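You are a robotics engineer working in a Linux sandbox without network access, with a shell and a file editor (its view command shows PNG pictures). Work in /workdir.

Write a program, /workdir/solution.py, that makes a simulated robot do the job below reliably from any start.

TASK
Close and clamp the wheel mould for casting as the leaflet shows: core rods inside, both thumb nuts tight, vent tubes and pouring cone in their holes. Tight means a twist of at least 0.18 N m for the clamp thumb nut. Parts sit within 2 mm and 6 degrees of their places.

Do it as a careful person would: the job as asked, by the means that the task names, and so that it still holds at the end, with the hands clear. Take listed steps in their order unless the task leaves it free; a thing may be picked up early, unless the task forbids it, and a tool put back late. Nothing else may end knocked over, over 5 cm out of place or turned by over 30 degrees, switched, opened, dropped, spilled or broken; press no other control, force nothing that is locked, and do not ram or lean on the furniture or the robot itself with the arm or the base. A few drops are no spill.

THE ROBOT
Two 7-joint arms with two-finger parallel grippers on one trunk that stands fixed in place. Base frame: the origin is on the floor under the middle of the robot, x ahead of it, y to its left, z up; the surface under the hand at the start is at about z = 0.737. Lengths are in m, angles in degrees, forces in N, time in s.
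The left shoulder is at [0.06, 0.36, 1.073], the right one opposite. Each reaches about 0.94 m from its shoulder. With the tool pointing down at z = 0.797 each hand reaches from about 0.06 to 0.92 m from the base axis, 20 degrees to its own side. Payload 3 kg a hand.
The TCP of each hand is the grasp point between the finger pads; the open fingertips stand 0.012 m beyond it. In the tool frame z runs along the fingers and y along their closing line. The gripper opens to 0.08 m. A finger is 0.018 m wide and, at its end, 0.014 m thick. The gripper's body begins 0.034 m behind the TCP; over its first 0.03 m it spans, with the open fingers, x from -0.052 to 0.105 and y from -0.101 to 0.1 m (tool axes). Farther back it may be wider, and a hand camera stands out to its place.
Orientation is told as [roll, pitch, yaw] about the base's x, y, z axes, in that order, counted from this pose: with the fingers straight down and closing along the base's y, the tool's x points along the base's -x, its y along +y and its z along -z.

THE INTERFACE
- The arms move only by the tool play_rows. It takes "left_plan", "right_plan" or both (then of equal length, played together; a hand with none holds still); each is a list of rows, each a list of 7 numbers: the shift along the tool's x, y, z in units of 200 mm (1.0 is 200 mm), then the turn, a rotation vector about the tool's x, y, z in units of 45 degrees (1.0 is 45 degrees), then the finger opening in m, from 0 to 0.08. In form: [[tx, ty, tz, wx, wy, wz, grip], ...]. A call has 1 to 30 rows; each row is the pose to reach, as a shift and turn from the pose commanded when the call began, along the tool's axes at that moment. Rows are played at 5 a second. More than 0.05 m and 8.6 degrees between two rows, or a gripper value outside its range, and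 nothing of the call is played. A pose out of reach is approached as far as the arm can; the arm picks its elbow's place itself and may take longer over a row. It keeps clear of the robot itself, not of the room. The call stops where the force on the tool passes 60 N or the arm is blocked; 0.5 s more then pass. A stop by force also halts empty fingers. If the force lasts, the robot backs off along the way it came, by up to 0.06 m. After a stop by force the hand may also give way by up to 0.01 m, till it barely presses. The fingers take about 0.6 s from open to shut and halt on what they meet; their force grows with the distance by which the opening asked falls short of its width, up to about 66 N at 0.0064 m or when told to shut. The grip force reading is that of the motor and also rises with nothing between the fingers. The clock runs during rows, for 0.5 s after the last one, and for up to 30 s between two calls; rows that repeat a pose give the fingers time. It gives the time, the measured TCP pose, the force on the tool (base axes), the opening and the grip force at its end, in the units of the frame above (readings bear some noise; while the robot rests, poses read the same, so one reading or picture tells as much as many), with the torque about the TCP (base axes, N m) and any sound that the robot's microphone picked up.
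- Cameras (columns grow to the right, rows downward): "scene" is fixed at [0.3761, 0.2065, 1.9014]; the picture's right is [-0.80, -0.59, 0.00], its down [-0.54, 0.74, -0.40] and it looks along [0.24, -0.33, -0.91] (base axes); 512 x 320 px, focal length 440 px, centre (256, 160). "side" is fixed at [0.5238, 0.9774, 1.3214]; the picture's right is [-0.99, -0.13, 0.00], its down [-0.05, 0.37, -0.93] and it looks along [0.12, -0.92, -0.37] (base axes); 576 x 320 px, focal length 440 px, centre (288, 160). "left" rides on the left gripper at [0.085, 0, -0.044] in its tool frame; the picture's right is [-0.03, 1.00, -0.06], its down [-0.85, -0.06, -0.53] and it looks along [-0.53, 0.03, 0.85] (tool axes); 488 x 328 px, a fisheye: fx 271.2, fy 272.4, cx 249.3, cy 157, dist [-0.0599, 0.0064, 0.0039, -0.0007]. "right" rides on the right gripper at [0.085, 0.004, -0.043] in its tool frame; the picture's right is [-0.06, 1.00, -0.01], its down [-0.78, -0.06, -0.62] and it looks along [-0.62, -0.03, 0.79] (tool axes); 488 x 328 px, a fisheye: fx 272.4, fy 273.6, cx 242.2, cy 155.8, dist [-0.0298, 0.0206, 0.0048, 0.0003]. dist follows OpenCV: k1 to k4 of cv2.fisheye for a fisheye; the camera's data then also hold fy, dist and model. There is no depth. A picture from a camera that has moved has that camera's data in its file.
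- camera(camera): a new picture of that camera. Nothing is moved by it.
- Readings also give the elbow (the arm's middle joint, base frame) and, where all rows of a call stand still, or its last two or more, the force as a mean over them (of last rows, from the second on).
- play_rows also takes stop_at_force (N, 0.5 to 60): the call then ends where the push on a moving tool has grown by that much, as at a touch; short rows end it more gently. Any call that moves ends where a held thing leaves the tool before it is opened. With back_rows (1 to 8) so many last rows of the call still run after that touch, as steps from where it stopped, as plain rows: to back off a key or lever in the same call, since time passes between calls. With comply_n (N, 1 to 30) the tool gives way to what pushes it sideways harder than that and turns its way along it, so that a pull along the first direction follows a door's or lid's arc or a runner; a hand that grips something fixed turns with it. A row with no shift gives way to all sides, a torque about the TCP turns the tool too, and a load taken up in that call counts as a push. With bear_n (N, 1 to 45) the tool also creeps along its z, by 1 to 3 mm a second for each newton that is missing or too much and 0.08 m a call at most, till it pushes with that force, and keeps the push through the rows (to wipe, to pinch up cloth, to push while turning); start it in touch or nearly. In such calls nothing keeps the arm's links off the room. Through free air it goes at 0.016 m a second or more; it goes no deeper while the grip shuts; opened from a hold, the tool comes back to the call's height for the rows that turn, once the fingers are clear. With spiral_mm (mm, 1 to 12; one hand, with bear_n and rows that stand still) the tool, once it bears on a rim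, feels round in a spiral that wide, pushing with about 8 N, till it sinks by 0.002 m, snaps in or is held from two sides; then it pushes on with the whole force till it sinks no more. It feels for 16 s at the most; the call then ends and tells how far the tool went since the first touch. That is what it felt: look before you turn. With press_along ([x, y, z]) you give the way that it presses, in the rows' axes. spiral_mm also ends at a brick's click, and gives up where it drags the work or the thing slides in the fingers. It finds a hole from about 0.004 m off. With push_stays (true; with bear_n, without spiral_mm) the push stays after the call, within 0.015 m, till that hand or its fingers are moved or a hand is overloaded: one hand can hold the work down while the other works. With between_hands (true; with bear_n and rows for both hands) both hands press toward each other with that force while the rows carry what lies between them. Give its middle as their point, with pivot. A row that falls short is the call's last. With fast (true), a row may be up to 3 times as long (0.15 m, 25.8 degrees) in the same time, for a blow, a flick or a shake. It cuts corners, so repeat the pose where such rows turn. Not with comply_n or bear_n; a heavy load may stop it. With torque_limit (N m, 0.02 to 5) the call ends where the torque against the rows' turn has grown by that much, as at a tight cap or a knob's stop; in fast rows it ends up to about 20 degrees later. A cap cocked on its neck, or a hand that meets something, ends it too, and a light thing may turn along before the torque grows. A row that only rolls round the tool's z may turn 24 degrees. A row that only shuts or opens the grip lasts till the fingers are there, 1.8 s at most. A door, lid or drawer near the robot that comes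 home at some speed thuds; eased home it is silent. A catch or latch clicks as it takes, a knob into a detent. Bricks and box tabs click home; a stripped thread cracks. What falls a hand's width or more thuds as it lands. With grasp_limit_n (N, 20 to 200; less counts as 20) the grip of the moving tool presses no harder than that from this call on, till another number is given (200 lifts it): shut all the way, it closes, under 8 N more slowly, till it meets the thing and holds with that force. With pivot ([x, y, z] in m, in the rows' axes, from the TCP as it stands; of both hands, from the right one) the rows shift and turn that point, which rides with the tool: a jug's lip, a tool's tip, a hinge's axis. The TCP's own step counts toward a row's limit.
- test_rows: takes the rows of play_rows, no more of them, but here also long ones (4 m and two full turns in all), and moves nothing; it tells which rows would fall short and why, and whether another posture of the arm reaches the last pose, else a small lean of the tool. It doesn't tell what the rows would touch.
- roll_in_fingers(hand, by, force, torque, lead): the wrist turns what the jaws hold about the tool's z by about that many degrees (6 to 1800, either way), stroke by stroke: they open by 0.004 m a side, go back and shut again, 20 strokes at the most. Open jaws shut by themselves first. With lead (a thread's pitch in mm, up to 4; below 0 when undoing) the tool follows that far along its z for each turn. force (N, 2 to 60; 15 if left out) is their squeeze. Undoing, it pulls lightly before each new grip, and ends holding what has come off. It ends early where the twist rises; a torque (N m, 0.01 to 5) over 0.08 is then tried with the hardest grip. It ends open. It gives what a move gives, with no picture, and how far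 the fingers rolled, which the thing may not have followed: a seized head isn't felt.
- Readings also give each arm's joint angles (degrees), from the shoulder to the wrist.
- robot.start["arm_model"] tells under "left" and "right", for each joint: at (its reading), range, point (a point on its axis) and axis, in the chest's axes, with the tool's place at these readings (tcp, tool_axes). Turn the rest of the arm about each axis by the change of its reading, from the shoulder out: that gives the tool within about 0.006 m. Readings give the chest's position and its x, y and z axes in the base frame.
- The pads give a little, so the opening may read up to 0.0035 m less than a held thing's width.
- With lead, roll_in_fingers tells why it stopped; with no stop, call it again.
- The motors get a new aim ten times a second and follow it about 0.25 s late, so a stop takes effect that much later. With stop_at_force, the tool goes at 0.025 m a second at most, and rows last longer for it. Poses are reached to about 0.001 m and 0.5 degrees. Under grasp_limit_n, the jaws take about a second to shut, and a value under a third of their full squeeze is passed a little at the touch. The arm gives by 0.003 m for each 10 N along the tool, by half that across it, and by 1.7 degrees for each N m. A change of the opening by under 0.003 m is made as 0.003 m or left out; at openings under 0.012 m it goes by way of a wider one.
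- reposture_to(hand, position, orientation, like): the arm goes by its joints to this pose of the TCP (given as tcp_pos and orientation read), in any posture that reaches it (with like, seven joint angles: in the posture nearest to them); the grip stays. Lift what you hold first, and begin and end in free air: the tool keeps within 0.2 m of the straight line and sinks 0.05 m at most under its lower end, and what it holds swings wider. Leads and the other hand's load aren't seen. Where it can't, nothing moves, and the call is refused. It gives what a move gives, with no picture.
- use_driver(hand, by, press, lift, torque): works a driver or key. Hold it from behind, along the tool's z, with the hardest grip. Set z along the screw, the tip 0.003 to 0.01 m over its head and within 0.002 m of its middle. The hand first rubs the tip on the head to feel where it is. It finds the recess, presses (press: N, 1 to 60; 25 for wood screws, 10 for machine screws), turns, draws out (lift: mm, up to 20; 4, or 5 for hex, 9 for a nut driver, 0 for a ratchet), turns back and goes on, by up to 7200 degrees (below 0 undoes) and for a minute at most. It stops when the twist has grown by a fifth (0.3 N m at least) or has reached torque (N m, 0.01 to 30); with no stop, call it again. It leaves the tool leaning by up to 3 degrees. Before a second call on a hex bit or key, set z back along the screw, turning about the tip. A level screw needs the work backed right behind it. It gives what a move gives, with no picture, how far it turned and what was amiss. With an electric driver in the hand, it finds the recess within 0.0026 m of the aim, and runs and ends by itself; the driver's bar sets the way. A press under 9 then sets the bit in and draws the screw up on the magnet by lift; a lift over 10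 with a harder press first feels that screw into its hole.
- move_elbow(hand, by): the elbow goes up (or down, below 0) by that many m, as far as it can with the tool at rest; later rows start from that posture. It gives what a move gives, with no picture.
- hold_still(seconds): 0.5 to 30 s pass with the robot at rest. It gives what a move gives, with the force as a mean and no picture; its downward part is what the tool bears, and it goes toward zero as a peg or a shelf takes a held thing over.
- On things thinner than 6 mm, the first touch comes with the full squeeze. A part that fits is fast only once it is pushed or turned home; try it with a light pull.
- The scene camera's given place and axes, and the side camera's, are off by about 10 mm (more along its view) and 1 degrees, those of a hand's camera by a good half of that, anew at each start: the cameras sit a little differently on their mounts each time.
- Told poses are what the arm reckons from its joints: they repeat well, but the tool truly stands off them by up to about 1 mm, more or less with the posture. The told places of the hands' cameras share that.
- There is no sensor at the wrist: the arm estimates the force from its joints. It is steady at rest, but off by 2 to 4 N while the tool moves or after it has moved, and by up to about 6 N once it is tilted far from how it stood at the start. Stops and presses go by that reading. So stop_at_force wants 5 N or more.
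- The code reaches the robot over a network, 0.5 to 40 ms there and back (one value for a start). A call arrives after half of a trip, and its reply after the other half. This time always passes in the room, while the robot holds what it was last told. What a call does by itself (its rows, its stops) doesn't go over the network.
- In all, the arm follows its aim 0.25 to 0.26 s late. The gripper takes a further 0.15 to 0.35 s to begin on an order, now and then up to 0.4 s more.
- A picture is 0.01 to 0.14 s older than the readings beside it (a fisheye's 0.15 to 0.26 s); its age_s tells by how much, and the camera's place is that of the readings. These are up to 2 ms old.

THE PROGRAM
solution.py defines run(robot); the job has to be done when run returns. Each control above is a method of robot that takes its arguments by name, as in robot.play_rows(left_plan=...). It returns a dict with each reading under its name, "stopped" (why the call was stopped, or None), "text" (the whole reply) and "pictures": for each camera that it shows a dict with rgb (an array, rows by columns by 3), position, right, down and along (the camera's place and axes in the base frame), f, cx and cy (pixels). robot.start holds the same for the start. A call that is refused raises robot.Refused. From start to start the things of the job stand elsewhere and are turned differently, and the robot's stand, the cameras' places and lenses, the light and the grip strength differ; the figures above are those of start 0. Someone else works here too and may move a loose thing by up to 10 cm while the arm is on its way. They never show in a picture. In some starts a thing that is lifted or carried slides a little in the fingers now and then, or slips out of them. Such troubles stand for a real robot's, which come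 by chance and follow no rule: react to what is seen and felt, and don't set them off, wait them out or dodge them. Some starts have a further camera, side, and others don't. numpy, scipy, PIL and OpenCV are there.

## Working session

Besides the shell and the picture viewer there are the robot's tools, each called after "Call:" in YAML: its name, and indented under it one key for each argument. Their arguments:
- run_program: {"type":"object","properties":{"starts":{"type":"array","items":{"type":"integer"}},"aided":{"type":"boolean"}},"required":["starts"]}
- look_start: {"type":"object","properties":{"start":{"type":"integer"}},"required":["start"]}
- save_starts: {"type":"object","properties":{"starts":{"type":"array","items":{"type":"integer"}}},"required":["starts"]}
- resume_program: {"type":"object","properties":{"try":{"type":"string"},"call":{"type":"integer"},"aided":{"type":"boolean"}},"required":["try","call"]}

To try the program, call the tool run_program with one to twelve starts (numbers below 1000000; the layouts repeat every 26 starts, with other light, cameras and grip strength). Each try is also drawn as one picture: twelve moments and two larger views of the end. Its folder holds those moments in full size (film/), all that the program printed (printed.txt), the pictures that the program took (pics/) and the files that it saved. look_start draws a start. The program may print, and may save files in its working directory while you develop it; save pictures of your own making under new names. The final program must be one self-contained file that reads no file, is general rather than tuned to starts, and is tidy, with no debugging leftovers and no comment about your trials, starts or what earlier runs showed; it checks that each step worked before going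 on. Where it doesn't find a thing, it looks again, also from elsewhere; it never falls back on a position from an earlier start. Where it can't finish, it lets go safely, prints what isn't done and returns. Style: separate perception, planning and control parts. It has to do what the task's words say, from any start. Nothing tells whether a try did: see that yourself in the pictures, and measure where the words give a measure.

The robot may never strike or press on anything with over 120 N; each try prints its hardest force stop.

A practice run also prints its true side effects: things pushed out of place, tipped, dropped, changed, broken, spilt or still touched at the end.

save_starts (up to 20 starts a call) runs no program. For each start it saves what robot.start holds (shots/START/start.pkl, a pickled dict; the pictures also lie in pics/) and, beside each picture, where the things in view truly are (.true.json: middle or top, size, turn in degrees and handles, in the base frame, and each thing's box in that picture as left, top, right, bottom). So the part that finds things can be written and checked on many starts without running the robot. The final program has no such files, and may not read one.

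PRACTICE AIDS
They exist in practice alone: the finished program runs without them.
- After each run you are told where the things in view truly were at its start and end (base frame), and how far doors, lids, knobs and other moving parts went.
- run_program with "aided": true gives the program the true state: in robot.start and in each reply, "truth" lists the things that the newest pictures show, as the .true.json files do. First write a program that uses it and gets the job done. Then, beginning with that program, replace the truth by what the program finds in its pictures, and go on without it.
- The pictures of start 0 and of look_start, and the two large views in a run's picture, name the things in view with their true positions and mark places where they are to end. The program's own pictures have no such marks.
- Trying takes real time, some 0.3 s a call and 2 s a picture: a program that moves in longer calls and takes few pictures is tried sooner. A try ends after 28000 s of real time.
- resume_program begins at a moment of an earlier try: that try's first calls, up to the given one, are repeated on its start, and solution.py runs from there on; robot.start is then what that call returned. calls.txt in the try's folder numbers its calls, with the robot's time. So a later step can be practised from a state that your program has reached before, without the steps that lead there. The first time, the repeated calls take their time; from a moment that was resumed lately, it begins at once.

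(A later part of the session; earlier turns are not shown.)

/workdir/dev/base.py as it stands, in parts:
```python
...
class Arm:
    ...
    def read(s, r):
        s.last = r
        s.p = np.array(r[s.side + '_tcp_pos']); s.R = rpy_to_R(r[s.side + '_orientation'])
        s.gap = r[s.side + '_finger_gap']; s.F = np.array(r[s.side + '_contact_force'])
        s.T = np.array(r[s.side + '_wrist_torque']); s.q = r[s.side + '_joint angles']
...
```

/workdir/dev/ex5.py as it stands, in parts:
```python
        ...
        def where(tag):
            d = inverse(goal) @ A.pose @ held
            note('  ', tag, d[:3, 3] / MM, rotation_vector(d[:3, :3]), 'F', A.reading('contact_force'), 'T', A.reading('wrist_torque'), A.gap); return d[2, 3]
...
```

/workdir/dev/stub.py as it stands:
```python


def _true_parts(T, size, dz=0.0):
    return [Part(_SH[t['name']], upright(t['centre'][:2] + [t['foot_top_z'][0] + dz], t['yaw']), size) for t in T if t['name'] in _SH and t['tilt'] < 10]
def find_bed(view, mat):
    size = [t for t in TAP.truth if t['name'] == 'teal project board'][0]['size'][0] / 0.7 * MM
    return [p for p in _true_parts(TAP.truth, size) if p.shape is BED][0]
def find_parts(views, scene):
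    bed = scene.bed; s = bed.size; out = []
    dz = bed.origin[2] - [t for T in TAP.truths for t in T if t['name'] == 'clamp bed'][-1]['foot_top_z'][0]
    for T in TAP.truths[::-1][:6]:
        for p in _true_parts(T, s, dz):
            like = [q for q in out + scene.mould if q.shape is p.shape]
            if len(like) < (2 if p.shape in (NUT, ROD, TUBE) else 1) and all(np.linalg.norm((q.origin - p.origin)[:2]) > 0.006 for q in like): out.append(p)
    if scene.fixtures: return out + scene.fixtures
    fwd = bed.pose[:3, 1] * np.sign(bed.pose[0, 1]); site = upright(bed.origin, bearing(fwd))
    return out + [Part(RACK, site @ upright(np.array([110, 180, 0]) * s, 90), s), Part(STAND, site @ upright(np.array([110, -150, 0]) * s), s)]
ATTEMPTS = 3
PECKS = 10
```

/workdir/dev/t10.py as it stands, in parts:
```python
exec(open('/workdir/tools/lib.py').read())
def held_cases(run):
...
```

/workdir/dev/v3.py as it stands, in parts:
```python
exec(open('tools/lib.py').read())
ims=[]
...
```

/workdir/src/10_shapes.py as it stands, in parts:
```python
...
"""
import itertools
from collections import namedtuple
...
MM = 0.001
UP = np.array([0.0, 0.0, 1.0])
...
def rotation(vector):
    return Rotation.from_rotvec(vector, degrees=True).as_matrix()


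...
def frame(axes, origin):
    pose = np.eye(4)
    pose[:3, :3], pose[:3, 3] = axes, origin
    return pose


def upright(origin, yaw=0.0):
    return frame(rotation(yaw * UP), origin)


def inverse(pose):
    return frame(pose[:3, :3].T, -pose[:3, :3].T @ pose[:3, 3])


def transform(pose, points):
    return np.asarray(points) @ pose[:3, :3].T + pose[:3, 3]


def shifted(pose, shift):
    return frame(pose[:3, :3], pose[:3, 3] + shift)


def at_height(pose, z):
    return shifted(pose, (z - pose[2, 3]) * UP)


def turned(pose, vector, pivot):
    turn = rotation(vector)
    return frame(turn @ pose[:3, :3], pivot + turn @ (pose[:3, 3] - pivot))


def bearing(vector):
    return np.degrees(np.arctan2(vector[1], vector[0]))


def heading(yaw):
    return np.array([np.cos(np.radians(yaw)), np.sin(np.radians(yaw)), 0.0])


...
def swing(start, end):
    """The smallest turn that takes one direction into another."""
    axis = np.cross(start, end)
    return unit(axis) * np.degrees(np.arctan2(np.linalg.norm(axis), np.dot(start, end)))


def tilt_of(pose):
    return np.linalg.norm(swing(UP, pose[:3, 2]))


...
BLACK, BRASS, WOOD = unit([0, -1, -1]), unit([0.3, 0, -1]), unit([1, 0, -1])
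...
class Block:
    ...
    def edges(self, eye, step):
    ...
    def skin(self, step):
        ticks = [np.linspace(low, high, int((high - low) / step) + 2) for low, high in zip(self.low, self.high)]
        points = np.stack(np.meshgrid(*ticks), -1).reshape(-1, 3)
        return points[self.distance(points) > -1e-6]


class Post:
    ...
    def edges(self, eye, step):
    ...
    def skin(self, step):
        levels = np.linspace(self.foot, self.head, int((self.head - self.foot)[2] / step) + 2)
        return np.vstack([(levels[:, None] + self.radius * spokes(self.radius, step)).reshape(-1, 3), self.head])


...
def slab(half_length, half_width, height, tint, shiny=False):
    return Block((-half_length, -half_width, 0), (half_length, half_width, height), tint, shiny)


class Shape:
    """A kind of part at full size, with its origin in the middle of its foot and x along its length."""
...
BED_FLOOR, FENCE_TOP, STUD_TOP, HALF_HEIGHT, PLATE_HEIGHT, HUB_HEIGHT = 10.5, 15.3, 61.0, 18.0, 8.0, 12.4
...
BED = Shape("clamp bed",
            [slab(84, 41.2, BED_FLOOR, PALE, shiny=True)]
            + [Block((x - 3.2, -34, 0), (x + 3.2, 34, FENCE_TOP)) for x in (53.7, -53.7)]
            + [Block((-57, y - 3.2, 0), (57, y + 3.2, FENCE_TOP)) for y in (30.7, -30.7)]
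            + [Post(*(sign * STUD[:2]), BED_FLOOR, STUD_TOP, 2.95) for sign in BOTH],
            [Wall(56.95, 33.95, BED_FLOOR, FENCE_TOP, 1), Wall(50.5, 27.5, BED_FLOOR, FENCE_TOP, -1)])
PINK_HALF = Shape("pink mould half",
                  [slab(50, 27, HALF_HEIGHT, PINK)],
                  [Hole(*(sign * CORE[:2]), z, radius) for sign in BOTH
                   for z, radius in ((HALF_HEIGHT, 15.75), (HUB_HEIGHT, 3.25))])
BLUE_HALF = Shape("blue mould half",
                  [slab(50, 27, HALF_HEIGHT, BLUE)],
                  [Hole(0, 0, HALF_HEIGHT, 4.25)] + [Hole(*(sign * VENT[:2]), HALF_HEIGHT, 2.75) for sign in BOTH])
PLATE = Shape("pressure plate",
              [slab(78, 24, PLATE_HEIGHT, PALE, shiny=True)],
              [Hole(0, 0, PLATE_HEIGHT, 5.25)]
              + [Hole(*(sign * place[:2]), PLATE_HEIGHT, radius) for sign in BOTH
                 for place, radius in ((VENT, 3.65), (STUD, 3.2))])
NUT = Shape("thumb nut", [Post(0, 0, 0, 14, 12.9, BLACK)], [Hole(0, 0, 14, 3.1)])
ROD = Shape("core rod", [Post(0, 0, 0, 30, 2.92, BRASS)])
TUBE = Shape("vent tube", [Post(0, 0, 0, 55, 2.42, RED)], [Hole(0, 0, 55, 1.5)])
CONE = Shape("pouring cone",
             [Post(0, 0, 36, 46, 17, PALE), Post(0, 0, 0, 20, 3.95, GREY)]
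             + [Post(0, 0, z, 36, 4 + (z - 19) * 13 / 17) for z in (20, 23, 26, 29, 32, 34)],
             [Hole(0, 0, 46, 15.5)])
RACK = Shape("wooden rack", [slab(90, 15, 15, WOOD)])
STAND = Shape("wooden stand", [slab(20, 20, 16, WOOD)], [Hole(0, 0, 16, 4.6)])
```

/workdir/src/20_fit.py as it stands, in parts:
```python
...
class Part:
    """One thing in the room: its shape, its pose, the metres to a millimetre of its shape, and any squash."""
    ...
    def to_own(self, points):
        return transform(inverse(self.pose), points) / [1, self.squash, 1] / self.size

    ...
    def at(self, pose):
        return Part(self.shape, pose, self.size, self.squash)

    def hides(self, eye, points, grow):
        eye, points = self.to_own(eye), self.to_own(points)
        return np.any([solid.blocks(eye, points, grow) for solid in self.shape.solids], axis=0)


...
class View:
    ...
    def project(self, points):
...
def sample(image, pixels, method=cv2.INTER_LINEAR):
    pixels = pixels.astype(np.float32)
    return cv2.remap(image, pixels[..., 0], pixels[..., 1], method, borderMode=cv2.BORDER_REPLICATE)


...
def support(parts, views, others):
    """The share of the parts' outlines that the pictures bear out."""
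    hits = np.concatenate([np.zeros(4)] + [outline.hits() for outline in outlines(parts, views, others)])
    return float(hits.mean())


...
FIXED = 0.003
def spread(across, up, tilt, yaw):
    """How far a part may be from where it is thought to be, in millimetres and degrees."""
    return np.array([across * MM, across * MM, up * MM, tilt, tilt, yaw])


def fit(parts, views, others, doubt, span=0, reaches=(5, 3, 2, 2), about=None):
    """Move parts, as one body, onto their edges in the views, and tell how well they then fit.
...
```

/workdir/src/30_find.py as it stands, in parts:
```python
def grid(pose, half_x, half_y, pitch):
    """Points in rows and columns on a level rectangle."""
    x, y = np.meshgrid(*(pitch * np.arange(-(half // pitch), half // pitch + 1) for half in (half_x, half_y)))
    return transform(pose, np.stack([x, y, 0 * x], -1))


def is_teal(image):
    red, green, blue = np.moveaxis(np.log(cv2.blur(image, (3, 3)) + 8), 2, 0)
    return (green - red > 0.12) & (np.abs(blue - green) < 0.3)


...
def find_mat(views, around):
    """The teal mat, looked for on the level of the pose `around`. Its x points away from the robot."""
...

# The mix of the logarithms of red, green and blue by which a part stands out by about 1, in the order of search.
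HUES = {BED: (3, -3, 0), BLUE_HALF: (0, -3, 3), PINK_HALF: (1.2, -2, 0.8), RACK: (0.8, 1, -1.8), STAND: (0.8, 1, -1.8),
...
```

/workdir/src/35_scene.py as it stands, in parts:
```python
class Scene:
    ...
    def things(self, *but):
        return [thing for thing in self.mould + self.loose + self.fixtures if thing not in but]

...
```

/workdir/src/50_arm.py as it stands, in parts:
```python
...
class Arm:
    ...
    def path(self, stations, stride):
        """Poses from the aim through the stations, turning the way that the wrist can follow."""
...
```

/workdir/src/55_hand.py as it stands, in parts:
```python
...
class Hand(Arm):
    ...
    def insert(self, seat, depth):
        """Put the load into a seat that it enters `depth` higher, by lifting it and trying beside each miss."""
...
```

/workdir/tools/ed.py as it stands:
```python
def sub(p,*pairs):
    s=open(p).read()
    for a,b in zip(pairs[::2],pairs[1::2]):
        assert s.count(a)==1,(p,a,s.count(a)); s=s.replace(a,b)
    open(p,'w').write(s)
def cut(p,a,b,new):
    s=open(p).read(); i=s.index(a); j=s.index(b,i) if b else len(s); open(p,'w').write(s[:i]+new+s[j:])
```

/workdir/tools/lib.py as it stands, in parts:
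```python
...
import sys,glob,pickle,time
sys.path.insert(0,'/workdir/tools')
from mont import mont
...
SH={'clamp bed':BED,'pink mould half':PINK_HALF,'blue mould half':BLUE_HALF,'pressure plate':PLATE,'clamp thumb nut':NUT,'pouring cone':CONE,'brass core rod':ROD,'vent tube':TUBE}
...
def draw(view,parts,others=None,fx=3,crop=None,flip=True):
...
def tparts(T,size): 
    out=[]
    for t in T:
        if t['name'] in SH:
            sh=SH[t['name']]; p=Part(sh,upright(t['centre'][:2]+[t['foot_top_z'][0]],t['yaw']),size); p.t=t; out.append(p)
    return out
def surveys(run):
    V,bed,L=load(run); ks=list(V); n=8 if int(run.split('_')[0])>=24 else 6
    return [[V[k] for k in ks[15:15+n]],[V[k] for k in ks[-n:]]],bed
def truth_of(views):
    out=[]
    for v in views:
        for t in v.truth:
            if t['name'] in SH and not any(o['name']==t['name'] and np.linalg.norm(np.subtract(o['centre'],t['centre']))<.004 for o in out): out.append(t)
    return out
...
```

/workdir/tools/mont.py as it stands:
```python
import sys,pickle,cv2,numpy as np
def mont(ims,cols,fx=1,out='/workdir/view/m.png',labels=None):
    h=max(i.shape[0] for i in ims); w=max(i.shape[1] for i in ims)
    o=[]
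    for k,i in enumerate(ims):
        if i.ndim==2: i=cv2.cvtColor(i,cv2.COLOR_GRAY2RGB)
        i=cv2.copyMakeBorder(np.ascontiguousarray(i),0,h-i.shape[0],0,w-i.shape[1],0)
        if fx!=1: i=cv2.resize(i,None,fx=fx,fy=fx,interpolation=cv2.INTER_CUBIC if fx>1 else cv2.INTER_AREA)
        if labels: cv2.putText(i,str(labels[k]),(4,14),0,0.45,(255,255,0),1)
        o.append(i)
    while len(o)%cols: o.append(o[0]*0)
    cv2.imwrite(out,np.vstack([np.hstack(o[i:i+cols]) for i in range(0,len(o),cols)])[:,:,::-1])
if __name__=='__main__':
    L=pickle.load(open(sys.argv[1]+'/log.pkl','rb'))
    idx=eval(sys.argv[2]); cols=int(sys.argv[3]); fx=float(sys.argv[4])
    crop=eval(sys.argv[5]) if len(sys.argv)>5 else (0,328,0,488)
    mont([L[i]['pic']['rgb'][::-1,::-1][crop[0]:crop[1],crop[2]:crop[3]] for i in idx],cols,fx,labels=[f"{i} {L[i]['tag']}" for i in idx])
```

View /workdir/view/m.png

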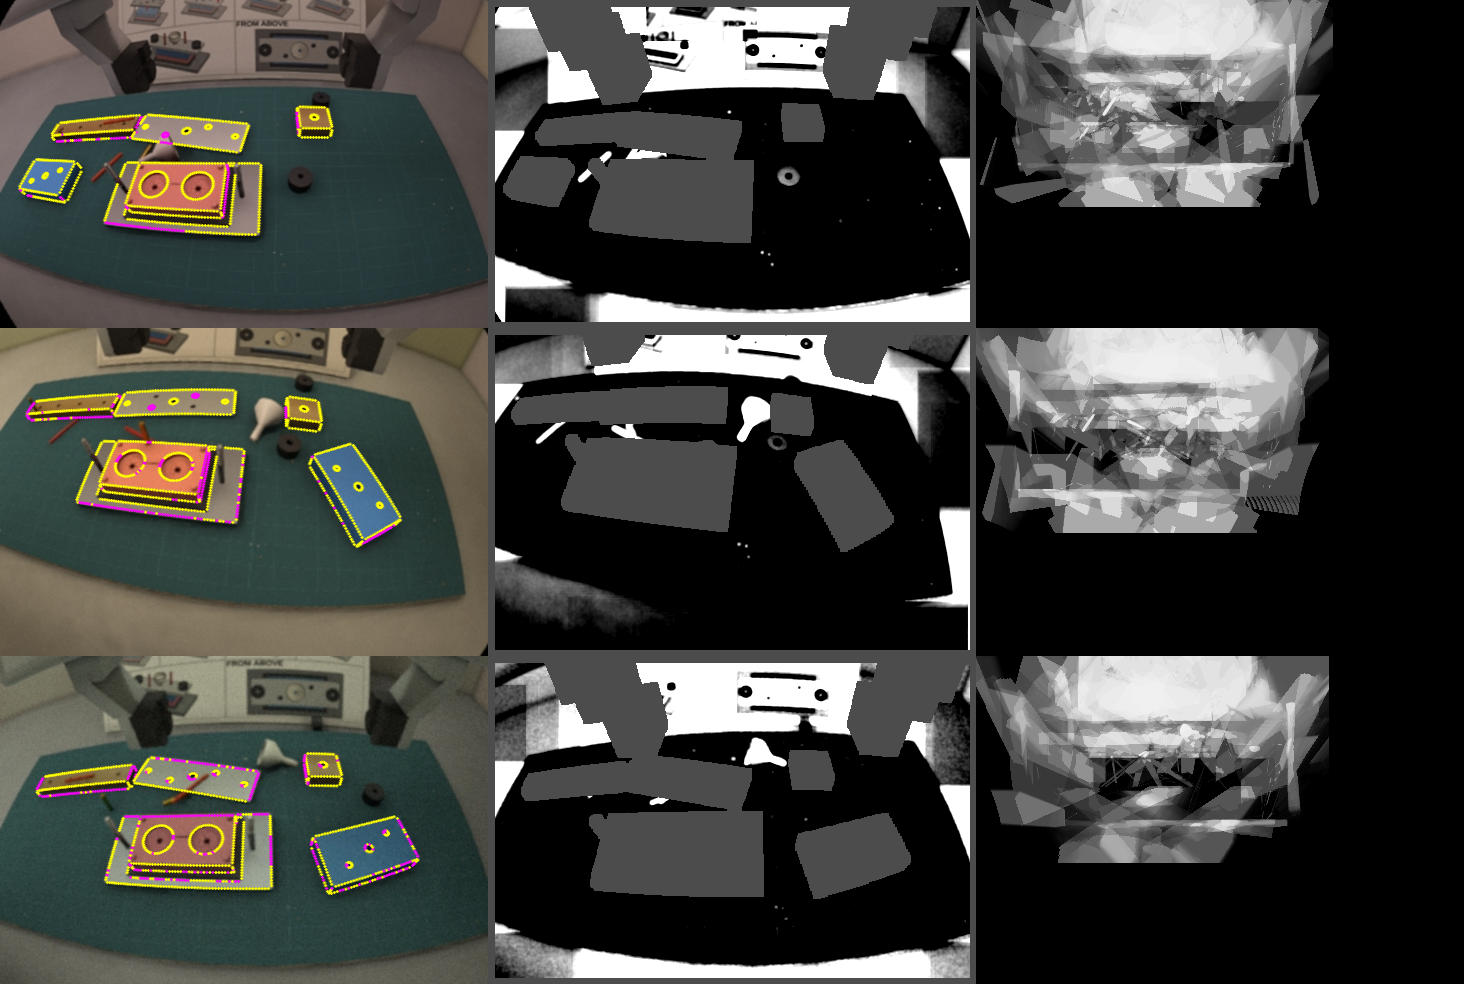

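```bash
cd /workdir && python3 - <<'E'
import sys; sys.path.insert(0,'/workdir/tools')
from ed import *
cut('/workdir/src/30_find.py','# The mix of the logarithms',None,'''# The mix of the logarithms of red, green and blue by which each kind of part stands out by about 1.
HUES = {BED: (3, -3, 0), BLUE_HALF: (0, -3, 3), PINK_HALF: (1.2, -2, 0.8), RACK: (0.8, 1, -1.8), STAND: (0.8, 1, -1.8),
        PLATE: (2.5, -1.5, 0), NUT: (1.5, -3, 0), CONE: (2, -0.5, 0), TUBE: (1.7, -2.4, 0.7), ROD: (-0.9, 4.1, -3.2)}
BORNE_OUT, BEYOND_DOUBT = 0.45, 0.78


def hue_of(view, shape):
    return np.log(cv2.GaussianBlur(view.image, (0, 0), 0.8) + 8) @ np.float32(HUES[shape])


def sight_ranges(view, things):
    """For each pixel, how far the view reaches before it meets a finger or one of the things."""
    ranges = np.full(view.image.shape[:2], 0.55, np.float32)
    clouds = [transform(view.tool, block.skin(1.0) * MM) for block in view.fingers] + [part.skin() for part in things]
    points = np.vstack(clouds)
    columns, rows = np.clip(view.project(points).round().astype(int), 0, np.array(ranges.shape[::-1]) - 1).T
    np.minimum.at(ranges, (rows, columns), np.linalg.norm(points - view.eye, axis=1))
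    return np.pad(cv2.dilate(cv2.erode(ranges, np.ones((9, 9))), np.ones((7, 7)))[4:-4, 4:-4], 4)


def stands(part):
    return tilt_of(part.pose) < 1


def refit(part, views, others, span=0):
    """Fit a part that may be tilted. One that turns out to be nearly upright is taken to stand. Tells its support."""
    share = fit([part], views, others, spread(4, 4, 12, 10), span, (6, 4, 3, 2, 2))
    if part.pose[2, 2] < 0 and part.shape is not CONE:
        part.pose = turned(part.pose, 180 * part.pose[:3, 0], part.middle)
    if tilt_of(part.pose) > (5 if part.shape.round else 1.8):
        return share
    part.pose = turned(part.pose, swing(part.pose[:3, 2], UP), part.middle)
    return fit([part], views, others, spread(2, 2, FIXED, FIXED if part.shape.round else 2), 0, (3, 2))


class Cells:
    """Points in rows and columns, and where each of some views has them."""

    def __init__(self, points, views):
        self.points, rows = points, points.reshape(len(points), -1, 3)
        self.sights = [(view, view.project(rows).astype(np.float32), np.linalg.norm(rows - view.eye, axis=2))
                       for view in views]

    def mean(self, measure, known):
        """The mean of a measure over the views in which no known thing hides a point."""
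        total, count = 0, 0
        for view, pixels, distance in self.sights:
            ranges = sight_ranges(view, known)
            values = measure(view, pixels, ranges)
            seen = (distance < sample(ranges, pixels, cv2.INTER_NEAREST)) & np.isfinite(values)
            total, count = total + np.where(seen, values, 0), count + seen
        return total / np.maximum(count + 0.5, min(len(self.sights), 3))


class Finder:
    """Finds parts on and round the mat in some views. What it finds is added to the known things."""

    BORDER = 0.11

    def __init__(self, views, mat, size, known):
        self.views, self.mat, self.size, self.known = views, mat, size, list(known)

    def plane(self, height, pitch):
        mat = self.mat
        return grid(shifted(mat.pose, height * UP), mat.half_depth + self.BORDER, mat.half_length + self.BORDER, pitch)

    @functools.cached_property
    def space(self):
        pitch = 2.5 * MM
        return Cells(self.plane(0, pitch)[:, :, None] + np.arange(-0.008, 0.1, pitch)[:, None] * UP, self.views)

    def standing(self, shape):
        """Upright parts on the mat whose top's rim lies on edges that the views agree on, with their support."""
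        def slopes(view, pixels, _):
            slope = np.array(np.gradient(cv2.GaussianBlur(sample(hue_of(view, shape), pixels), (0, 0), 1))[::-1])
            return slope / (np.hypot(*slope) + 0.08)

        pitch, rim = 1.5 * MM, np.vstack(list(shape.solids[0].edges(1e4 * UP, 1.0)))
        cells = Cells(self.plane(rim[:, 2].max() * self.size, pitch), self.views)
        field, scores = cells.mean(slopes, self.known).astype(np.float32), []
        turns = [rotation(yaw * UP) for yaw in range(0, 1 if shape.round else 180, 3)]
        middle = int(np.linalg.norm(rim[:, :2], axis=1).max() * self.size / pitch) + 2
        for turn in turns:
            columns, rows, _ = (turn @ rim[:, :3].T * self.size / pitch + middle).round().astype(int)
            kernel = np.zeros((2 * middle + 1, 2 * middle + 1, 3), np.float32)
            np.add.at(kernel, (rows, columns), rim[:, 6:9] @ turn.T)
            scores.append(sum(cv2.filter2D(field[axis], -1, kernel[..., axis]) for axis in (0, 1)))
        best, choice = np.max(scores, axis=0), np.argmax(scores, axis=0)
        for _ in range(3):
            cell = np.unravel_index(best.argmax(), best.shape)
            best[np.linalg.norm(cells.points - cells.points[cell], axis=2) < shape.half_width * self.size] = -np.inf
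            pose = frame(self.mat.pose[:3, :3] @ turns[choice[cell]], cells.points[cell])
            part = Part(shape, at_height(pose, self.mat.pose[2, 3]), self.size)
            yield fit([part], self.views, self.known, spread(3, 1, FIXED, FIXED if shape.round else 3)), part

    def likeness(self, shape, view, pixels, ranges):
        """How much pixels stand out as a part's would, from 0 to 1. Grey parts are told only against the mat."""
        hue, teal = hue_of(view, shape), is_teal(view.image).astype(np.float32) + 1e-4
        if shape.slender:
            hue = cv2.morphologyEx(hue, cv2.MORPH_TOPHAT, np.ones((13, 13)))
        else:
            hue -= cv2.blur(hue * teal, (201, 201)) / cv2.blur(teal, (201, 201))
        if shape in (PLATE, CONE):
            mat = view.project(grid(self.mat.pose, self.mat.half_depth, self.mat.half_length, 0.004).reshape(-1, 3))
            on_mat = cv2.fillConvexPoly(np.zeros_like(ranges), cv2.convexHull(mat.astype(np.int32)), 1)
            hue[cv2.erode(ranges * on_mat, np.ones((5, 5))) < ranges.max()] = np.nan
        return sample(np.clip(1.5 * hue - 0.45, 0, 1), pixels)

    def clumps(self, shape):
        """The groups of cells that the views agree on being of a part's colour, the clearest first."""
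        filling = self.space.mean(functools.partial(self.likeness, shape), self.known)
        filling = filling.reshape(self.space.points.shape[:3])
        peaks = ndimage.uniform_filter(filling, 2 if shape.slender else 7)
        for _ in range(4):
            peak = np.unravel_index(peaks.argmax(), peaks.shape)
            if peaks[peak] < 0.25:
                return
            labels, _ = ndimage.label(np.maximum(filling, peaks) > (0.6 if shape.slender else 0.85) * peaks[peak])
            clump = labels == labels[peak]
            self.peak = peaks[peak]
            yield self.space.points[clump]
            near = ndimage.maximum_filter(clump, 5)
            peaks[near], filling[near] = 0, 0

    def anyhow(self, shape):
        """Parts in any pose, laid along clumps of their colour, with their support."""
        length = shape.height * self.size
        for clump in self.clumps(shape):
            middle, (thin, _, long) = clump.mean(0), np.linalg.eigh(np.cov(clump.T, bias=True))[1].T
            if shape.slender:
                along = (clump - middle) @ long
                poses = [frame(rotation(swing(UP, long)), middle + foot * long)
                         for foot in (along.min(), along.max() - length, -length / 2)]
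            elif shape.round:
                turns = [(0, 0, 0), (180, 0, 0)] + [78 * heading(yaw) for yaw in range(0, 360, 30)]
                poses = [turned(upright(middle - length / 2 * UP), turn, middle) for turn in turns]
            else:
                up = thin * np.sign(thin[2])
                poses = [frame(np.column_stack([long, np.cross(up, long), up]), middle - length / 2 * up)]
            tries = [Part(shape, pose, self.size) for pose in poses]
            yield max(((refit(part, self.views, self.known), part) for part in tries), key=lambda pair: pair[0])

    def find(self, shape, count):
        """Up to so many parts of a shape: those that fit best and do not lie in one another."""
        seen, found = [], []
        for pair in itertools.chain([] if shape.slender else self.standing(shape), self.anyhow(shape)):
            note('  guess', shape.name, pair[0], pair[1], getattr(self, 'peak', 0))
            seen, found = sorted([*seen, pair], key=lambda each: -each[0]), []
            for share, part in seen:
                if share > BORNE_OUT and len(found) < count and not any(part.overlaps(other) for _, other in found):
                    found.append((share, part))
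            if len(found) == count and found[-1][0] > BEYOND_DOUBT:
                break
        self.known += [part for _, part in found]
        return [part for _, part in found]


def find_bed(view, mat):
    """The empty bed in one view from above, or None. Its height follows from how large it looks."""
    levels = [mat._replace(pose=shifted(mat.pose, height * UP)) for height in np.linspace(-0.027, 0.027, 7)]
    share, bed = max((pair for level in levels for pair in Finder([view], level, 0.96 * MM, []).standing(BED)),
                     key=lambda pair: pair[0])
    note('bed', share, bed.origin / MM)
    return bed if share > BORNE_OUT else None
''')
sub('/workdir/src/10_shapes.py','import itertools','import functools\nimport itertools')
sub('/workdir/src/20_fit.py','''    def hides(self, eye''','''    def overlaps(self, other):
        """Whether a good share of another part lies in this one's place."""
        shape, points = self.shape, self.to_own(other.skin()) - self.shape.height / 2 * UP
        half = np.array([shape.half_length, shape.half_width, shape.height / 2])
        return (np.abs(points) < half + 0.5).all(1).mean() > 0.2

    def hides(self, eye''')
E
cat > dev/t11.py <<'E'
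exec(open('tools/lib.py').read())
ORDER=[(BLUE_HALF,1),(PINK_HALF,1),(RACK,1),(STAND,1),(PLATE,1),(NUT,2),(CONE,1),(TUBE,2),(ROD,2)]
G=[]
def note(k,name,s,p,peak): p.s=s; p.peak=peak; G.append(p)
for run in eval(sys.argv[1]):
  S,bed=surveys(run)
  for k in eval(sys.argv[2]):
    views=S[k]; T=truth_of(views); t0=time.time()
    fwd=bed.pose[:3,1]*np.sign(bed.pose[0,1]); mat=find_mat(views,upright(bed.origin,bearing(fwd)))
    known=[bed]+([Part(PINK_HALF,bed.pose@upright(BED_FLOOR*UP*bed.size),bed.size)] if k else [])
    F=Finder(views,mat,bed.size,known); out=[]
    for sh,n in ORDER:
        if k and sh is PINK_HALF: continue
        G.clear(); ps=F.find(sh,n); c=[t for t in T if SH[t['name']] is sh]; o=sh.name.replace(' mould half','').split()[-1][:4]
        for p in ps:
            t=min(c,key=lambda t:np.linalg.norm(t['centre']-p.middle),default=dict(centre=p.middle,tilt=0)); e=np.linalg.norm(t['centre']-p.middle)/MM
            tt=t['tilt'] if sh is CONE else min(t['tilt'],180-t['tilt']); tl=tilt_of(p.pose)
            o+=f" {p.s*100:.0f}"+(f"p{p.peak*100:.0f}" if sh.slender else '')+(f"[e{e:.0f}]" if e>(3.4 if tt==0 else 6) else '')+(f"[t{tl:.0f}/{tt}]" if abs(tl-tt)>4 else "L" if tt else '')
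        if len(ps)<n: o+=' MISS'+str([t['tilt'] for t in c])
        f=[g.s for g in G if not any(g.overlaps(p) for p in ps)]
        out.append(o+(f"({max(f)*100:.0f})" if f and max(f)>.4 else ''))
    print(run[3:],k,f'{time.time()-t0:.0f}s',' | '.join(out),flush=True)
E
python3 dev/t11.py "RUNS24" "(0,)" > /tmp/a & python3 dev/t11.py "RUNS24" "(1,)"; wait; cat /tmp/a
```

```text
104 1 21s blue 86L | rack 74 | stan 92 | plat 97 | nut 94 89 | cone MISS[82] | tube 93p94L 83p93L | rod 81p81 79p82L
105 1 22s blue 68 | rack 79[t53/0] | stan 90 | plat 99 | nut 81 81 | cone MISS[70] | tube 64p74L 61p36[e24]L(47) | rod 73p77L 72p85L(61)
110 1 25s blue 96 | rack 60 | stan 95 | plat 80L(74) | nut 97 46[e204][t18/0](41) | cone MISS[51] | tube 88p94L 78p94L | rod 68p79 67p70L(45)
111 1 21s blue 92 | rack 81[t53/0] | stan 93 | plat 96 | nut 96 94 | cone MISS[85] | tube 95p50L 81p90L | rod 59p35[e33][t45/0] 54p67[e5][t29/0](45)
114 1 22s blue 95 | rack 76[t53/0] | stan 88 | plat 83 | nut 86 82 | cone MISS[70] | tube 81p94L 79p92L | rod 91p64 87p80
117 1 25s blue 94L | rack 76[t52/0] | stan 93 | plat 96 | nut 90 54[e158][t72/0](43) | cone MISS[70] | tube 89p91L 75p90L(45) | rod 81p83 63p83L
120 1 24s blue 87 | rack 79[t52/0] | stan 84 | plat 96[e66][t0/21](51) | nut 83L 48[e114][t68/0](42) | cone MISS[70] | tube 83p94L 45p46[e125][t78/90](44) | rod 80p84 68p80[t85/90](61)
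122 1 26s blue 92L | rack 77[t52/0](44) | stan 96 | plat 99 | nut 88 86 | cone MISS[70] | tube 84p94L 79p90L | rod 79p81 56p90L
126 1 24s blue 77 | rack 82[t54/0] | stan 93 | plat 99 | nut 95 93 | cone MISS[70] | tube 71p88L 63p88L | rod 65p89L 61p88L
129 1 28s blue 75 | rack 54[t53/0] | stan 74 | plat 79 | nut 75 68L | cone MISS[70] | tube 70p91L MISS[90, 90] | rod 73p83 49p90L
104 0 23s blue 95 | pink 91 | rack 70 | stan 89 | plat 100 | nut 87 83 | cone MISS[0] | tube 92p75 88p74 | rod 86p81 77p84(45)
105 0 15s blue 97 | pink 93 | rack 79 | stan 88 | plat 99 | nut 86 80 | cone 86 | tube 87p68 84p60 | rod 92p63 88p71[e5]
110 0 15s blue 97 | pink 96 | rack 62 | stan 96 | plat 99 | nut 96 92 | cone 80 | tube 87p80 85p76 | rod 93p65 73p88(50)
111 0 21s blue 89 | pink 97 | rack 75[t53/0] | stan 92 | plat 98 | nut 97 80 | cone 77 | tube 88p80 82p72 | rod 56p86[e4][t18/0] 56p37[e26][t42/0](54)
114 0 12s blue 89 | pink 96 | rack 83[t54/0] | stan 96 | plat 99 | nut 89 86 | cone 83 | tube 85p79 85p71 | rod 74p46 54p30[e23][t61/0](44)
117 0 17s blue 96 | pink 91 | rack 78[t55/0](41) | stan 84 | plat 99 | nut 89 82 | cone 87 | tube 86p79 86p82 | rod 52p65[e13][t51/0] MISS[0, 0](44)
120 0 23s blue 87 | pink 93 | rack 75[t55/0] | stan 90 | plat 100 | nut 82 80 | cone MISS[0] | tube 93p80 90p77 | rod 79p66 75p62(60)
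122 0 17s blue 93 | pink 96 | rack 76[t52/0](47) | stan 95 | plat 99 | nut 91 81 | cone 78 | tube 83p87 82p87 | rod 83p76 MISS[0, 0](44)
126 0 15s blue 82 | pink 93 | rack 83[t50/0] | stan 94 | plat 99 | nut 95 90 | cone MISS[0] | tube 91p54 90p66 | rod 66p54[e7][t44/0] 62p33[e37][t32/0](57)
129 0 27s blue 74 | pink 83 | rack 59[t51/0] | stan 80 | plat 79 | nut 77 75 | cone 66 | tube 78p60 76p67 | rod 63p82[t9/0] 56p60[e5][t29/0](44)
```

```bash
cd /workdir && cat > dev/v3.py <<'E'
exec(open('tools/lib.py').read())
ims=[]
for run in ('24_117','24_114'):
    S,bed=surveys(run); views=S[0]
    fwd=bed.pose[:3,1]*np.sign(bed.pose[0,1]); site=upright(bed.origin,bearing(fwd))
    res=[]
    for L in (88,90,92):
      for w in (12,13,14,15):
        for h in (14,16,18):
            sh=Shape('r',[slab(L,w,h,WOOD)]); p=Part(sh,site@upright(np.array([110,180,0])*bed.size,90),bed.size)
            res.append((round(fit([p],views,[bed],spread(3,.2,FIXED,2)),2),L,w,h,(transform(inverse(site),p.origin)/bed.size).round(1).tolist()))
    print(sorted(res)[::-1][:5])
    p=Part(RACK,site@upright(np.array([110,180,0])*bed.size,90),bed.size); fit([p],views,[bed],spread(3,.2,FIXED,2))
    ims+=[draw(views[i],[p],fx=3,crop=(480,300)) for i in (4,6)]
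mont(ims,2,1)
E
python3 dev/v3.py
```

```text
[(0.81, 88, 14, 14, [109.4, 181.9, -0.3]), (0.79, 90, 14, 14, [109.5, 179.2, -0.3]), (0.77, 92, 14, 14, [109.5, 177.2, -0.3]), (0.75, 88, 15, 14, [109.4, 181.7, -0.5]), (0.73, 90, 15, 14, [109.4, 179.1, -0.5])]
[(0.88, 88, 15, 14, [109.5, 181.8, -1.0]), (0.84, 88, 14, 14, [109.7, 181.8, -0.9]), (0.82, 90, 15, 14, [109.5, 179.4, -0.9]), (0.79, 92, 15, 14, [109.6, 177.5, -1.0]), (0.78, 90, 14, 14, [109.7, 179.8, -0.8])]
```

View /workdir/view/m.png

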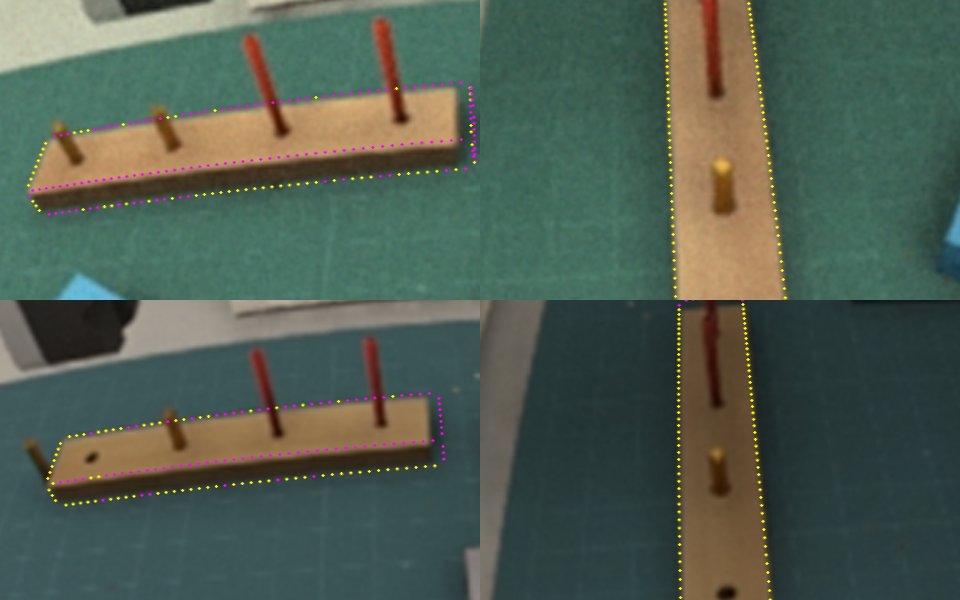

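```bash
cd /workdir && sed -i 's/(88,90,92)/(85,86,87,88)/; s/(12,13,14,15)/(14,14.5,15)/; s/(14,16,18)/(11,12,13,14)/' dev/v3.py && python3 dev/v3.py; cat > dev/v4.py <<'E'
exec(open('tools/lib.py').read())
ims=[]
for run,k in (('24_104',0),('24_126',0),('24_114',1),('24_129',1)):
    S,bed=surveys(run); views=S[k]; T=truth_of(views)
    fwd=bed.pose[:3,1]*np.sign(bed.pose[0,1]); mat=find_mat(views,upright(bed.origin,bearing(fwd)))
    t=[t for t in T if t['name']=='pouring cone'][0]; c=np.array(t['centre']); up=upright(c-23*bed.size*UP)
    ps=[Part(CONE,turned(up,70*k*heading(y),c),bed.size) for y in range(0,360 if k else 1,30)]
    ss=[refit(p,views,[bed]) for p in ps]; p=ps[np.argmax(ss)]; print(run,np.round(ss,2),tilt_of(p.pose),(p.middle-c)/MM)
    F=Finder(views,mat,bed.size,[bed])
    print([(round(s,2),((q.middle-c)/MM).round()) for s,q in F.standing(CONE)])
    ims+=[draw(views[i],[p],fx=3,crop=(260,230)) for i in (0,1,2,3,5)]
mont(ims,5,1)
E
python3 dev/v4.py
```

```text
[(0.97, 87, 14.5, 12, [109.4, 182.2, 0.7]), (0.96, 87, 14.5, 13, [109.4, 182.3, 0.1]), (0.95, 87, 15, 12, [109.4, 182.2, 0.7]), (0.95, 87, 15, 11, [109.4, 182.2, 1.4]), (0.95, 87, 14.5, 11, [109.4, 182.2, 1.1])]
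[(0.98, 87, 15, 12, [109.6, 181.9, 0.2]), (0.97, 87, 15, 13, [109.6, 182.0, -0.5]), (0.97, 87, 15, 11, [109.6, 181.9, 0.8]), (0.96, 88, 15, 11, [109.6, 182.1, 0.8]), (0.96, 87, 14.5, 13, [109.6, 181.9, -0.4])]
24_104 [0.73] 1.7349944584989785e-05 [-0.25  0.34  0.77]
[(0.24, array([100., 238.,   1.])), (0.18, array([-69., 344.,   1.])), (0.23, array([ 49., -41.,   1.]))]
24_126 [0.62] 3.799589305632215e-05 [-0.49  0.24  1.39]
[(0.19, array([92., 89., -1.])), (0.14, array([-95., 161.,  -0.])), (0.17, array([-95., 144.,  -0.]))]
24_114 [0.15 0.26 0.69 0.3  0.16 0.13 0.13 0.17 0.13 0.18 0.15 0.11] 69.8954228463076 [-0.09 -0.09  0.66]
[(0.09, array([ 10., 282.,  11.])), (0.19, array([-69., 100.,  10.])), (0.17, array([-67., 120.,  11.]))]
24_129 [0.14 0.22 0.23 0.11 0.16 0.25 0.62 0.22 0.22 0.17 0.14 0.21] 71.87627583469398 [-0.06  0.9   2.05]
[(0.15, array([113., 212.,  12.])), (0.16, array([112., 191.,  12.])), (0.11, array([-89., 210.,  11.]))]
```

View /workdir/view/m.png

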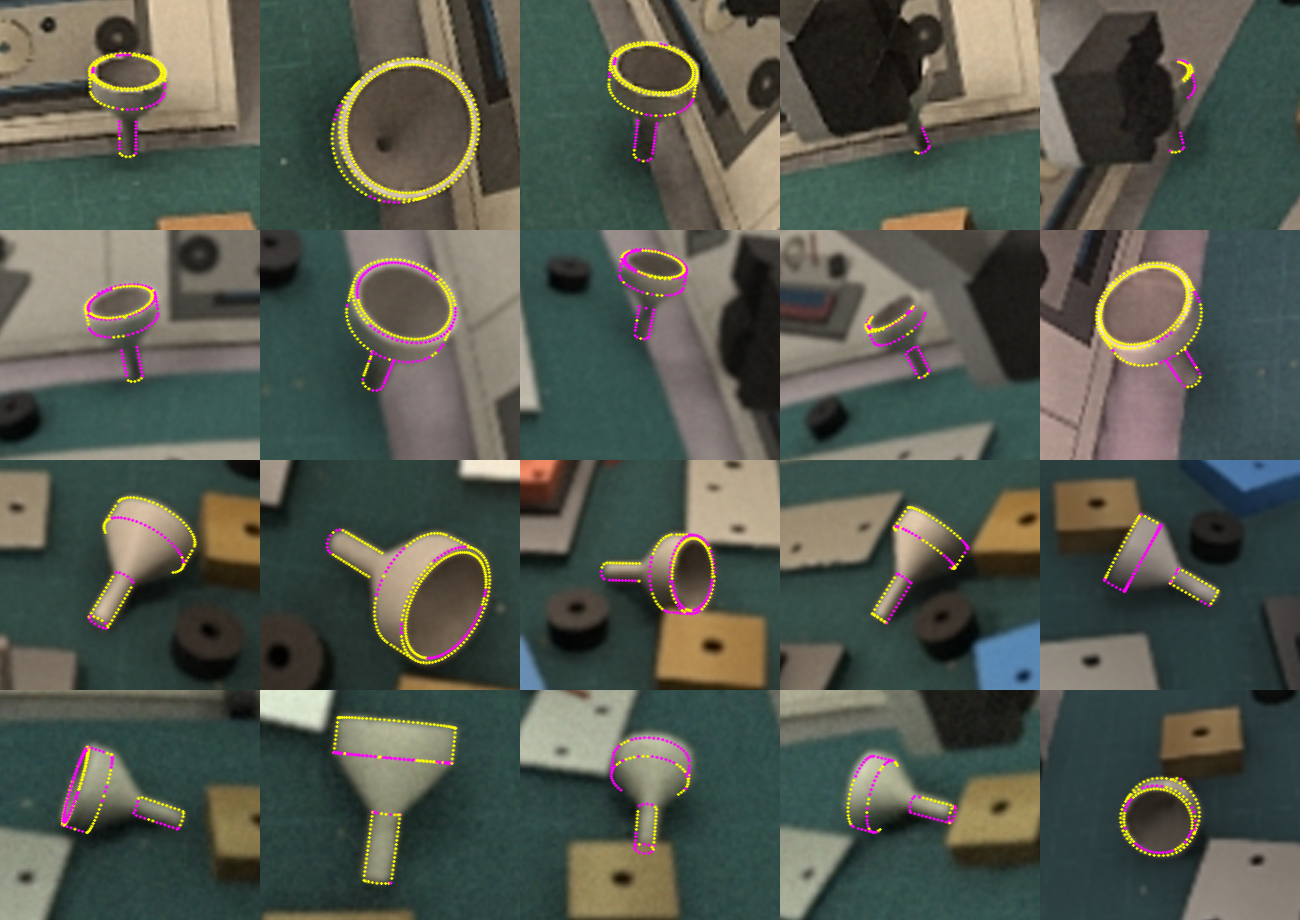

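```bash
cd /workdir && python3 - <<'E'
import sys; sys.path.insert(0,'/workdir/tools')
from ed import *
sub('/workdir/src/10_shapes.py','slab(90, 15, 15, WOOD)','slab(87, 15, 12, WOOD)')
sub('/workdir/tools/lib.py','[110,180,0]','[109.5,182,0]')
sub('/workdir/dev/stub.py','[110, 180, 0]','[109.5, 182, 0]')
sub('/workdir/src/30_find.py','''        pitch, rim = 1.5 * MM, np.vstack(list(shape.solids[0].edges(1e4 * UP, 1.0)))
        cells = Cells(self.plane(rim[:, 2].max() * self.size, pitch), self.views)
''','''        pitch, edges = 1.5 * MM, shape.edges(1e4 * UP, 1.0)
        edges = edges[edges[:, 2] == edges[0, 2]]
        uphill = edges[:, 6:9] * np.sign((edges[:, 9:] @ HUES[shape]).round(3))[:, None]
        rim = (edges[:, :3] - uphill * (shape is CONE)) * self.size
        cells = Cells(self.plane(rim[0, 2], pitch), self.views)
''',
'middle = int(np.linalg.norm(rim[:, :2], axis=1).max() * self.size / pitch) + 2','middle = int(np.linalg.norm(rim[:, :2], axis=1).max() / pitch) + 2',
'(turn @ rim[:, :3].T * self.size / pitch + middle)','(turn @ rim.T / pitch + middle)','rim[:, 6:9] @ turn.T','uphill @ turn.T',
'''itertools.chain([] if shape.slender else self.standing(shape), self.anyhow(shape)):''','''itertools.chain([] if shape.slender else self.standing(shape),
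                                    [] if shape in (RACK, STAND) else self.anyhow(shape)):''')
E
python3 dev/t11.py "RUNS24" "(0,)" > /tmp/a & python3 dev/t11.py "RUNS24" "(1,)"; wait; cat /tmp/a
```

```text
104 1 20s blue 86L | rack 97 | stan 92 | plat 97 | nut 94 90 | cone MISS[82] | tube 93p94L 83p93L | rod 81p81 79p82L
105 1 19s blue 68 | rack 95 | stan 90 | plat 99 | nut 82 81 | cone MISS[70] | tube 64p74L 61p36[e24]L(47) | rod 73p77L 72p85L(59)
110 1 25s blue 96 | rack 84 | stan 95 | plat 80L(74) | nut 97 46[e204][t18/0](41) | cone MISS[51] | tube 88p94L 76p94L | rod 68p79 67p70L
111 1 18s blue 92 | rack 94 | stan 93 | plat 96 | nut 97 93 | cone MISS[85] | tube 88p54L 81p90L | rod 61p67[t5/0] MISS[0, 90](41)
114 1 20s blue 95 | rack 94 | stan 88 | plat 83 | nut 86 82 | cone MISS[70] | tube 81p94L 79p92L | rod 91p67 87p80
117 1 26s blue 94L | rack 97 | stan 93 | plat 96 | nut 90 54[e158][t72/0](43) | cone MISS[70] | tube 89p91L 75p90L(45) | rod 81p83 63p83L
120 1 24s blue 87 | rack 94 | stan 84 | plat 96[e66][t0/21](51) | nut 83L 78(48) | cone MISS[70] | tube 85p94L 45p46[e125][t78/90](44) | rod 80p84 68p80[t85/90](46)
122 1 19s blue 92L | rack 98 | stan 96 | plat 99 | nut 89 86 | cone MISS[70] | tube 84p94L 79p90L | rod 79p81 56p90L
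126 1 23s blue 77 | rack 96 | stan 93 | plat 99 | nut 95 93 | cone MISS[70] | tube 71p88L 68p88L | rod 65p89L 62p88L
129 1 23s blue 75 | rack 64 | stan 74 | plat 79 | nut 75 68L | cone MISS[70] | tube 70p91L 69p45L | rod 73p83 49p90L
104 0 21s blue 95 | pink 91 | rack 93 | stan 89 | plat 100 | nut 87 83 | cone 73 | tube 92p75 88p74 | rod 85p81 76p84(45)
105 0 11s blue 97 | pink 93 | rack 98 | stan 88 | plat 99 | nut 86 80 | cone 85 | tube 87p68 84p60 | rod 92p62 92p72
110 0 12s blue 97 | pink 96 | rack 90 | stan 96 | plat 99 | nut 96 92 | cone 80 | tube 86p80 85p76 | rod 93p65 73p87(50)
111 0 20s blue 89 | pink 97 | rack 84 | stan 92(41) | plat 98 | nut 96 86 | cone 77 | tube 88p80 83p72 | rod 91p70 77p81(43)
114 0 11s blue 89 | pink 96 | rack 98 | stan 96 | plat 99 | nut 89 85 | cone 83 | tube 87p79 83p71 | rod 88p76 85p62
117 0 12s blue 96 | pink 91 | rack 95 | stan 84 | plat 99 | nut 89 82 | cone 86 | tube 87p79 84p82 | rod 95p71 94p76
120 0 13s blue 87 | pink 93 | rack 94 | stan 90 | plat 100 | nut 82 81 | cone 83 | tube 92p80 91p77 | rod 77p62 76p66(45)
122 0 12s blue 93 | pink 96 | rack 98 | stan 95 | plat 99 | nut 90 81 | cone 78 | tube 86p87 84p87 | rod 92p75 83p76
126 0 16s blue 82 | pink 93 | rack 89 | stan 94 | plat 99 | nut 95 90 | cone 65 | tube 92p66 91p54 | rod 93p73 92p73[e4]
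129 0 27s blue 74 | pink 83 | rack 47 | stan 80 | plat 79 | nut 77 75 | cone 66 | tube 79p60 78p67 | rod 74p71[t5/0] 53p82
```

```bash
cd /workdir && grep calib runs/024_start*/notes.txt | cut -c14-120; cat > dev/v3.py <<'E'
exec(open('tools/lib.py').read())
for run in ('24_129','24_105'):
    S,bed=surveys(run); views=S[0]; T=truth_of(views)
    for p in tparts(T,bed.size):
        if p.shape.round: continue
        out=[]
        for side in (slice(0,4),slice(4,8)):
            q=p.at(p.pose); s=fit([q],views[side],[],spread(3,3,FIXED,2)); out.append(f'{s:.2f} {(q.origin-p.origin)/MM}')
        fit([p],views,[],spread(3,3,FIXED,2))
        print(run,p.shape.name,out,np.array([support([p],[v],[]) for v in views]))
E
python3 dev/v3.py
```

```text
t104/notes.txt:[17 t=32] left calibrated 0.99 [ 684.84 -145.05  745.54] 0.938 e-0.1,-0.1,0.5,y-0.6
t104/notes.txt:[32 t=63] right calibrated 0.99 [ 684.74 -144.82  745.33] 0.936 e-0.2,0.2,0.2,y-0.6
t105/notes.txt:[17 t=29] left calibrated 0.98 [627.09 136.68 740.98] 0.934 e0.1,-0.3,-0.0,y-0.5
t105/notes.txt:[32 t=61] right calibrated 1.0 [626.93 136.75 741.17] 0.936 e-0.1,-0.3,0.2,y-0.4
t110/notes.txt:[17 t=30] left calibrated 0.99 [597.84   9.88 751.17] 0.993 e-0.2,-0.1,-0.9,y-0.3
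t110/notes.txt:[32 t=62] right calibrated 0.99 [597.61   9.16 751.14] 0.994 e-0.4,-0.9,-1.0,y-0.3
t111/notes.txt:[17 t=29] left calibrated 1.0 [627.25  62.54 757.69] 0.959 e0.2,-0.5,-0.3,y-0.3
t111/notes.txt:[32 t=60] right calibrated 1.0 [626.98  63.33 757.33] 0.962 e-0.0,0.3,-0.8,y-0.2
t114/notes.txt:[17 t=29] left calibrated 1.0 [622.15 -27.69 751.26] 0.952 e0.2,0.3,0.2,y-0.3
t114/notes.txt:[32 t=61] right calibrated 0.99 [622.88 -27.99 751.57] 0.954 e0.9,0.0,0.5,y-0.3
t117/notes.txt:[17 t=29] left calibrated 0.99 [608.27 120.57 756.91] 0.999 e0.3,-0.4,-0.2,y-0.4
t117/notes.txt:[32 t=60] right calibrated 0.99 [608.77 120.53 757.03] 0.998 e0.8,-0.5,-0.1,y-0.4
t120/notes.txt:[17 t=29] left calibrated 0.99 [612.24 -66.05 740.16] 0.926 e0.3,-0.1,0.1,y-0.1
t120/notes.txt:[32 t=60] right calibrated 0.98 [612.41 -66.57 740.18] 0.928 e0.4,-0.6,0.1,y-0.1
t122/notes.txt:[17 t=29] left calibrated 1.0 [670.72 -25.8  745.  ] 0.974 e-0.3,-0.8,-0.1,y-0.5
t122/notes.txt:[32 t=61] right calibrated 1.0 [671.27 -24.46 744.57] 0.973 e0.3,0.5,-0.5,y-0.4
t126/notes.txt:[17 t=30] left calibrated 1.0 [645.46 -82.97 739.84] 0.928 e0.5,0.0,-0.2,y0.3
t126/notes.txt:[32 t=61] right calibrated 0.99 [645.26 -82.78 739.92] 0.93 e0.3,0.2,-0.1,y0.3
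t129/notes.txt:[17 t=30] left calibrated 0.99 [714.49 -89.26 742.59] 0.94 e-0.5,0.7,1.4,y-0.4
t129/notes.txt:[32 t=62] right calibrated 0.98 [714.52 -90.43 739.93] 0.947 e-0.5,-0.5,-1.3,y-0.6
24_129 pink mould half ['0.81 [0.49 1.04 4.1 ]', '0.97 [-0.9   1.71  1.96]'] [0.61 0.41 0.06 0.   0.93 0.   0.98 0.96]
24_129 blue mould half ['0.78 [0.06 1.06 2.54]', '0.86 [-0.79  2.38  1.8 ]'] [0.61 0.81 0.79 0.51 0.75 0.88 0.   0.  ]
24_129 pressure plate ['0.91 [0.87 0.3  3.25]', '0.98 [-0.26  1.09  1.21]'] [0.58 0.62 0.62 0.46 0.98 0.97 0.91 0.96]
24_129 clamp bed ['0.87 [0.   0.76 2.38]', '0.95 [-0.86  1.47  1.24]'] [0.79 0.77 0.73 0.56 0.99 0.96 0.82 0.87]
24_105 pink mould half ['0.94 [-0.29 -0.16  0.62]', '0.85 [-0.98  0.36  0.84]'] [0.96 0.95 0.86 0.93 0.87 0.78 0.   0.  ]
24_105 blue mould half ['0.94 [-0.42 -0.4   0.76]', '0.96 [-0.03 -0.14  0.29]'] [0.95 0.76 0.74 0.   0.96 0.85 0.91 0.95]
24_105 pressure plate ['0.99 [-0.17  0.19  0.53]', '0.98 [-0.68 -0.15  0.21]'] [0.97 0.98 0.97 0.97 0.96 0.96 0.97 0.97]
24_105 clamp bed ['0.99 [ 0.04 -0.27  0.05]', '0.91 [-0.2  -0.28 -0.13]'] [0.99 0.98 0.97 0.97 0.99 0.83 0.79 0.95]
```

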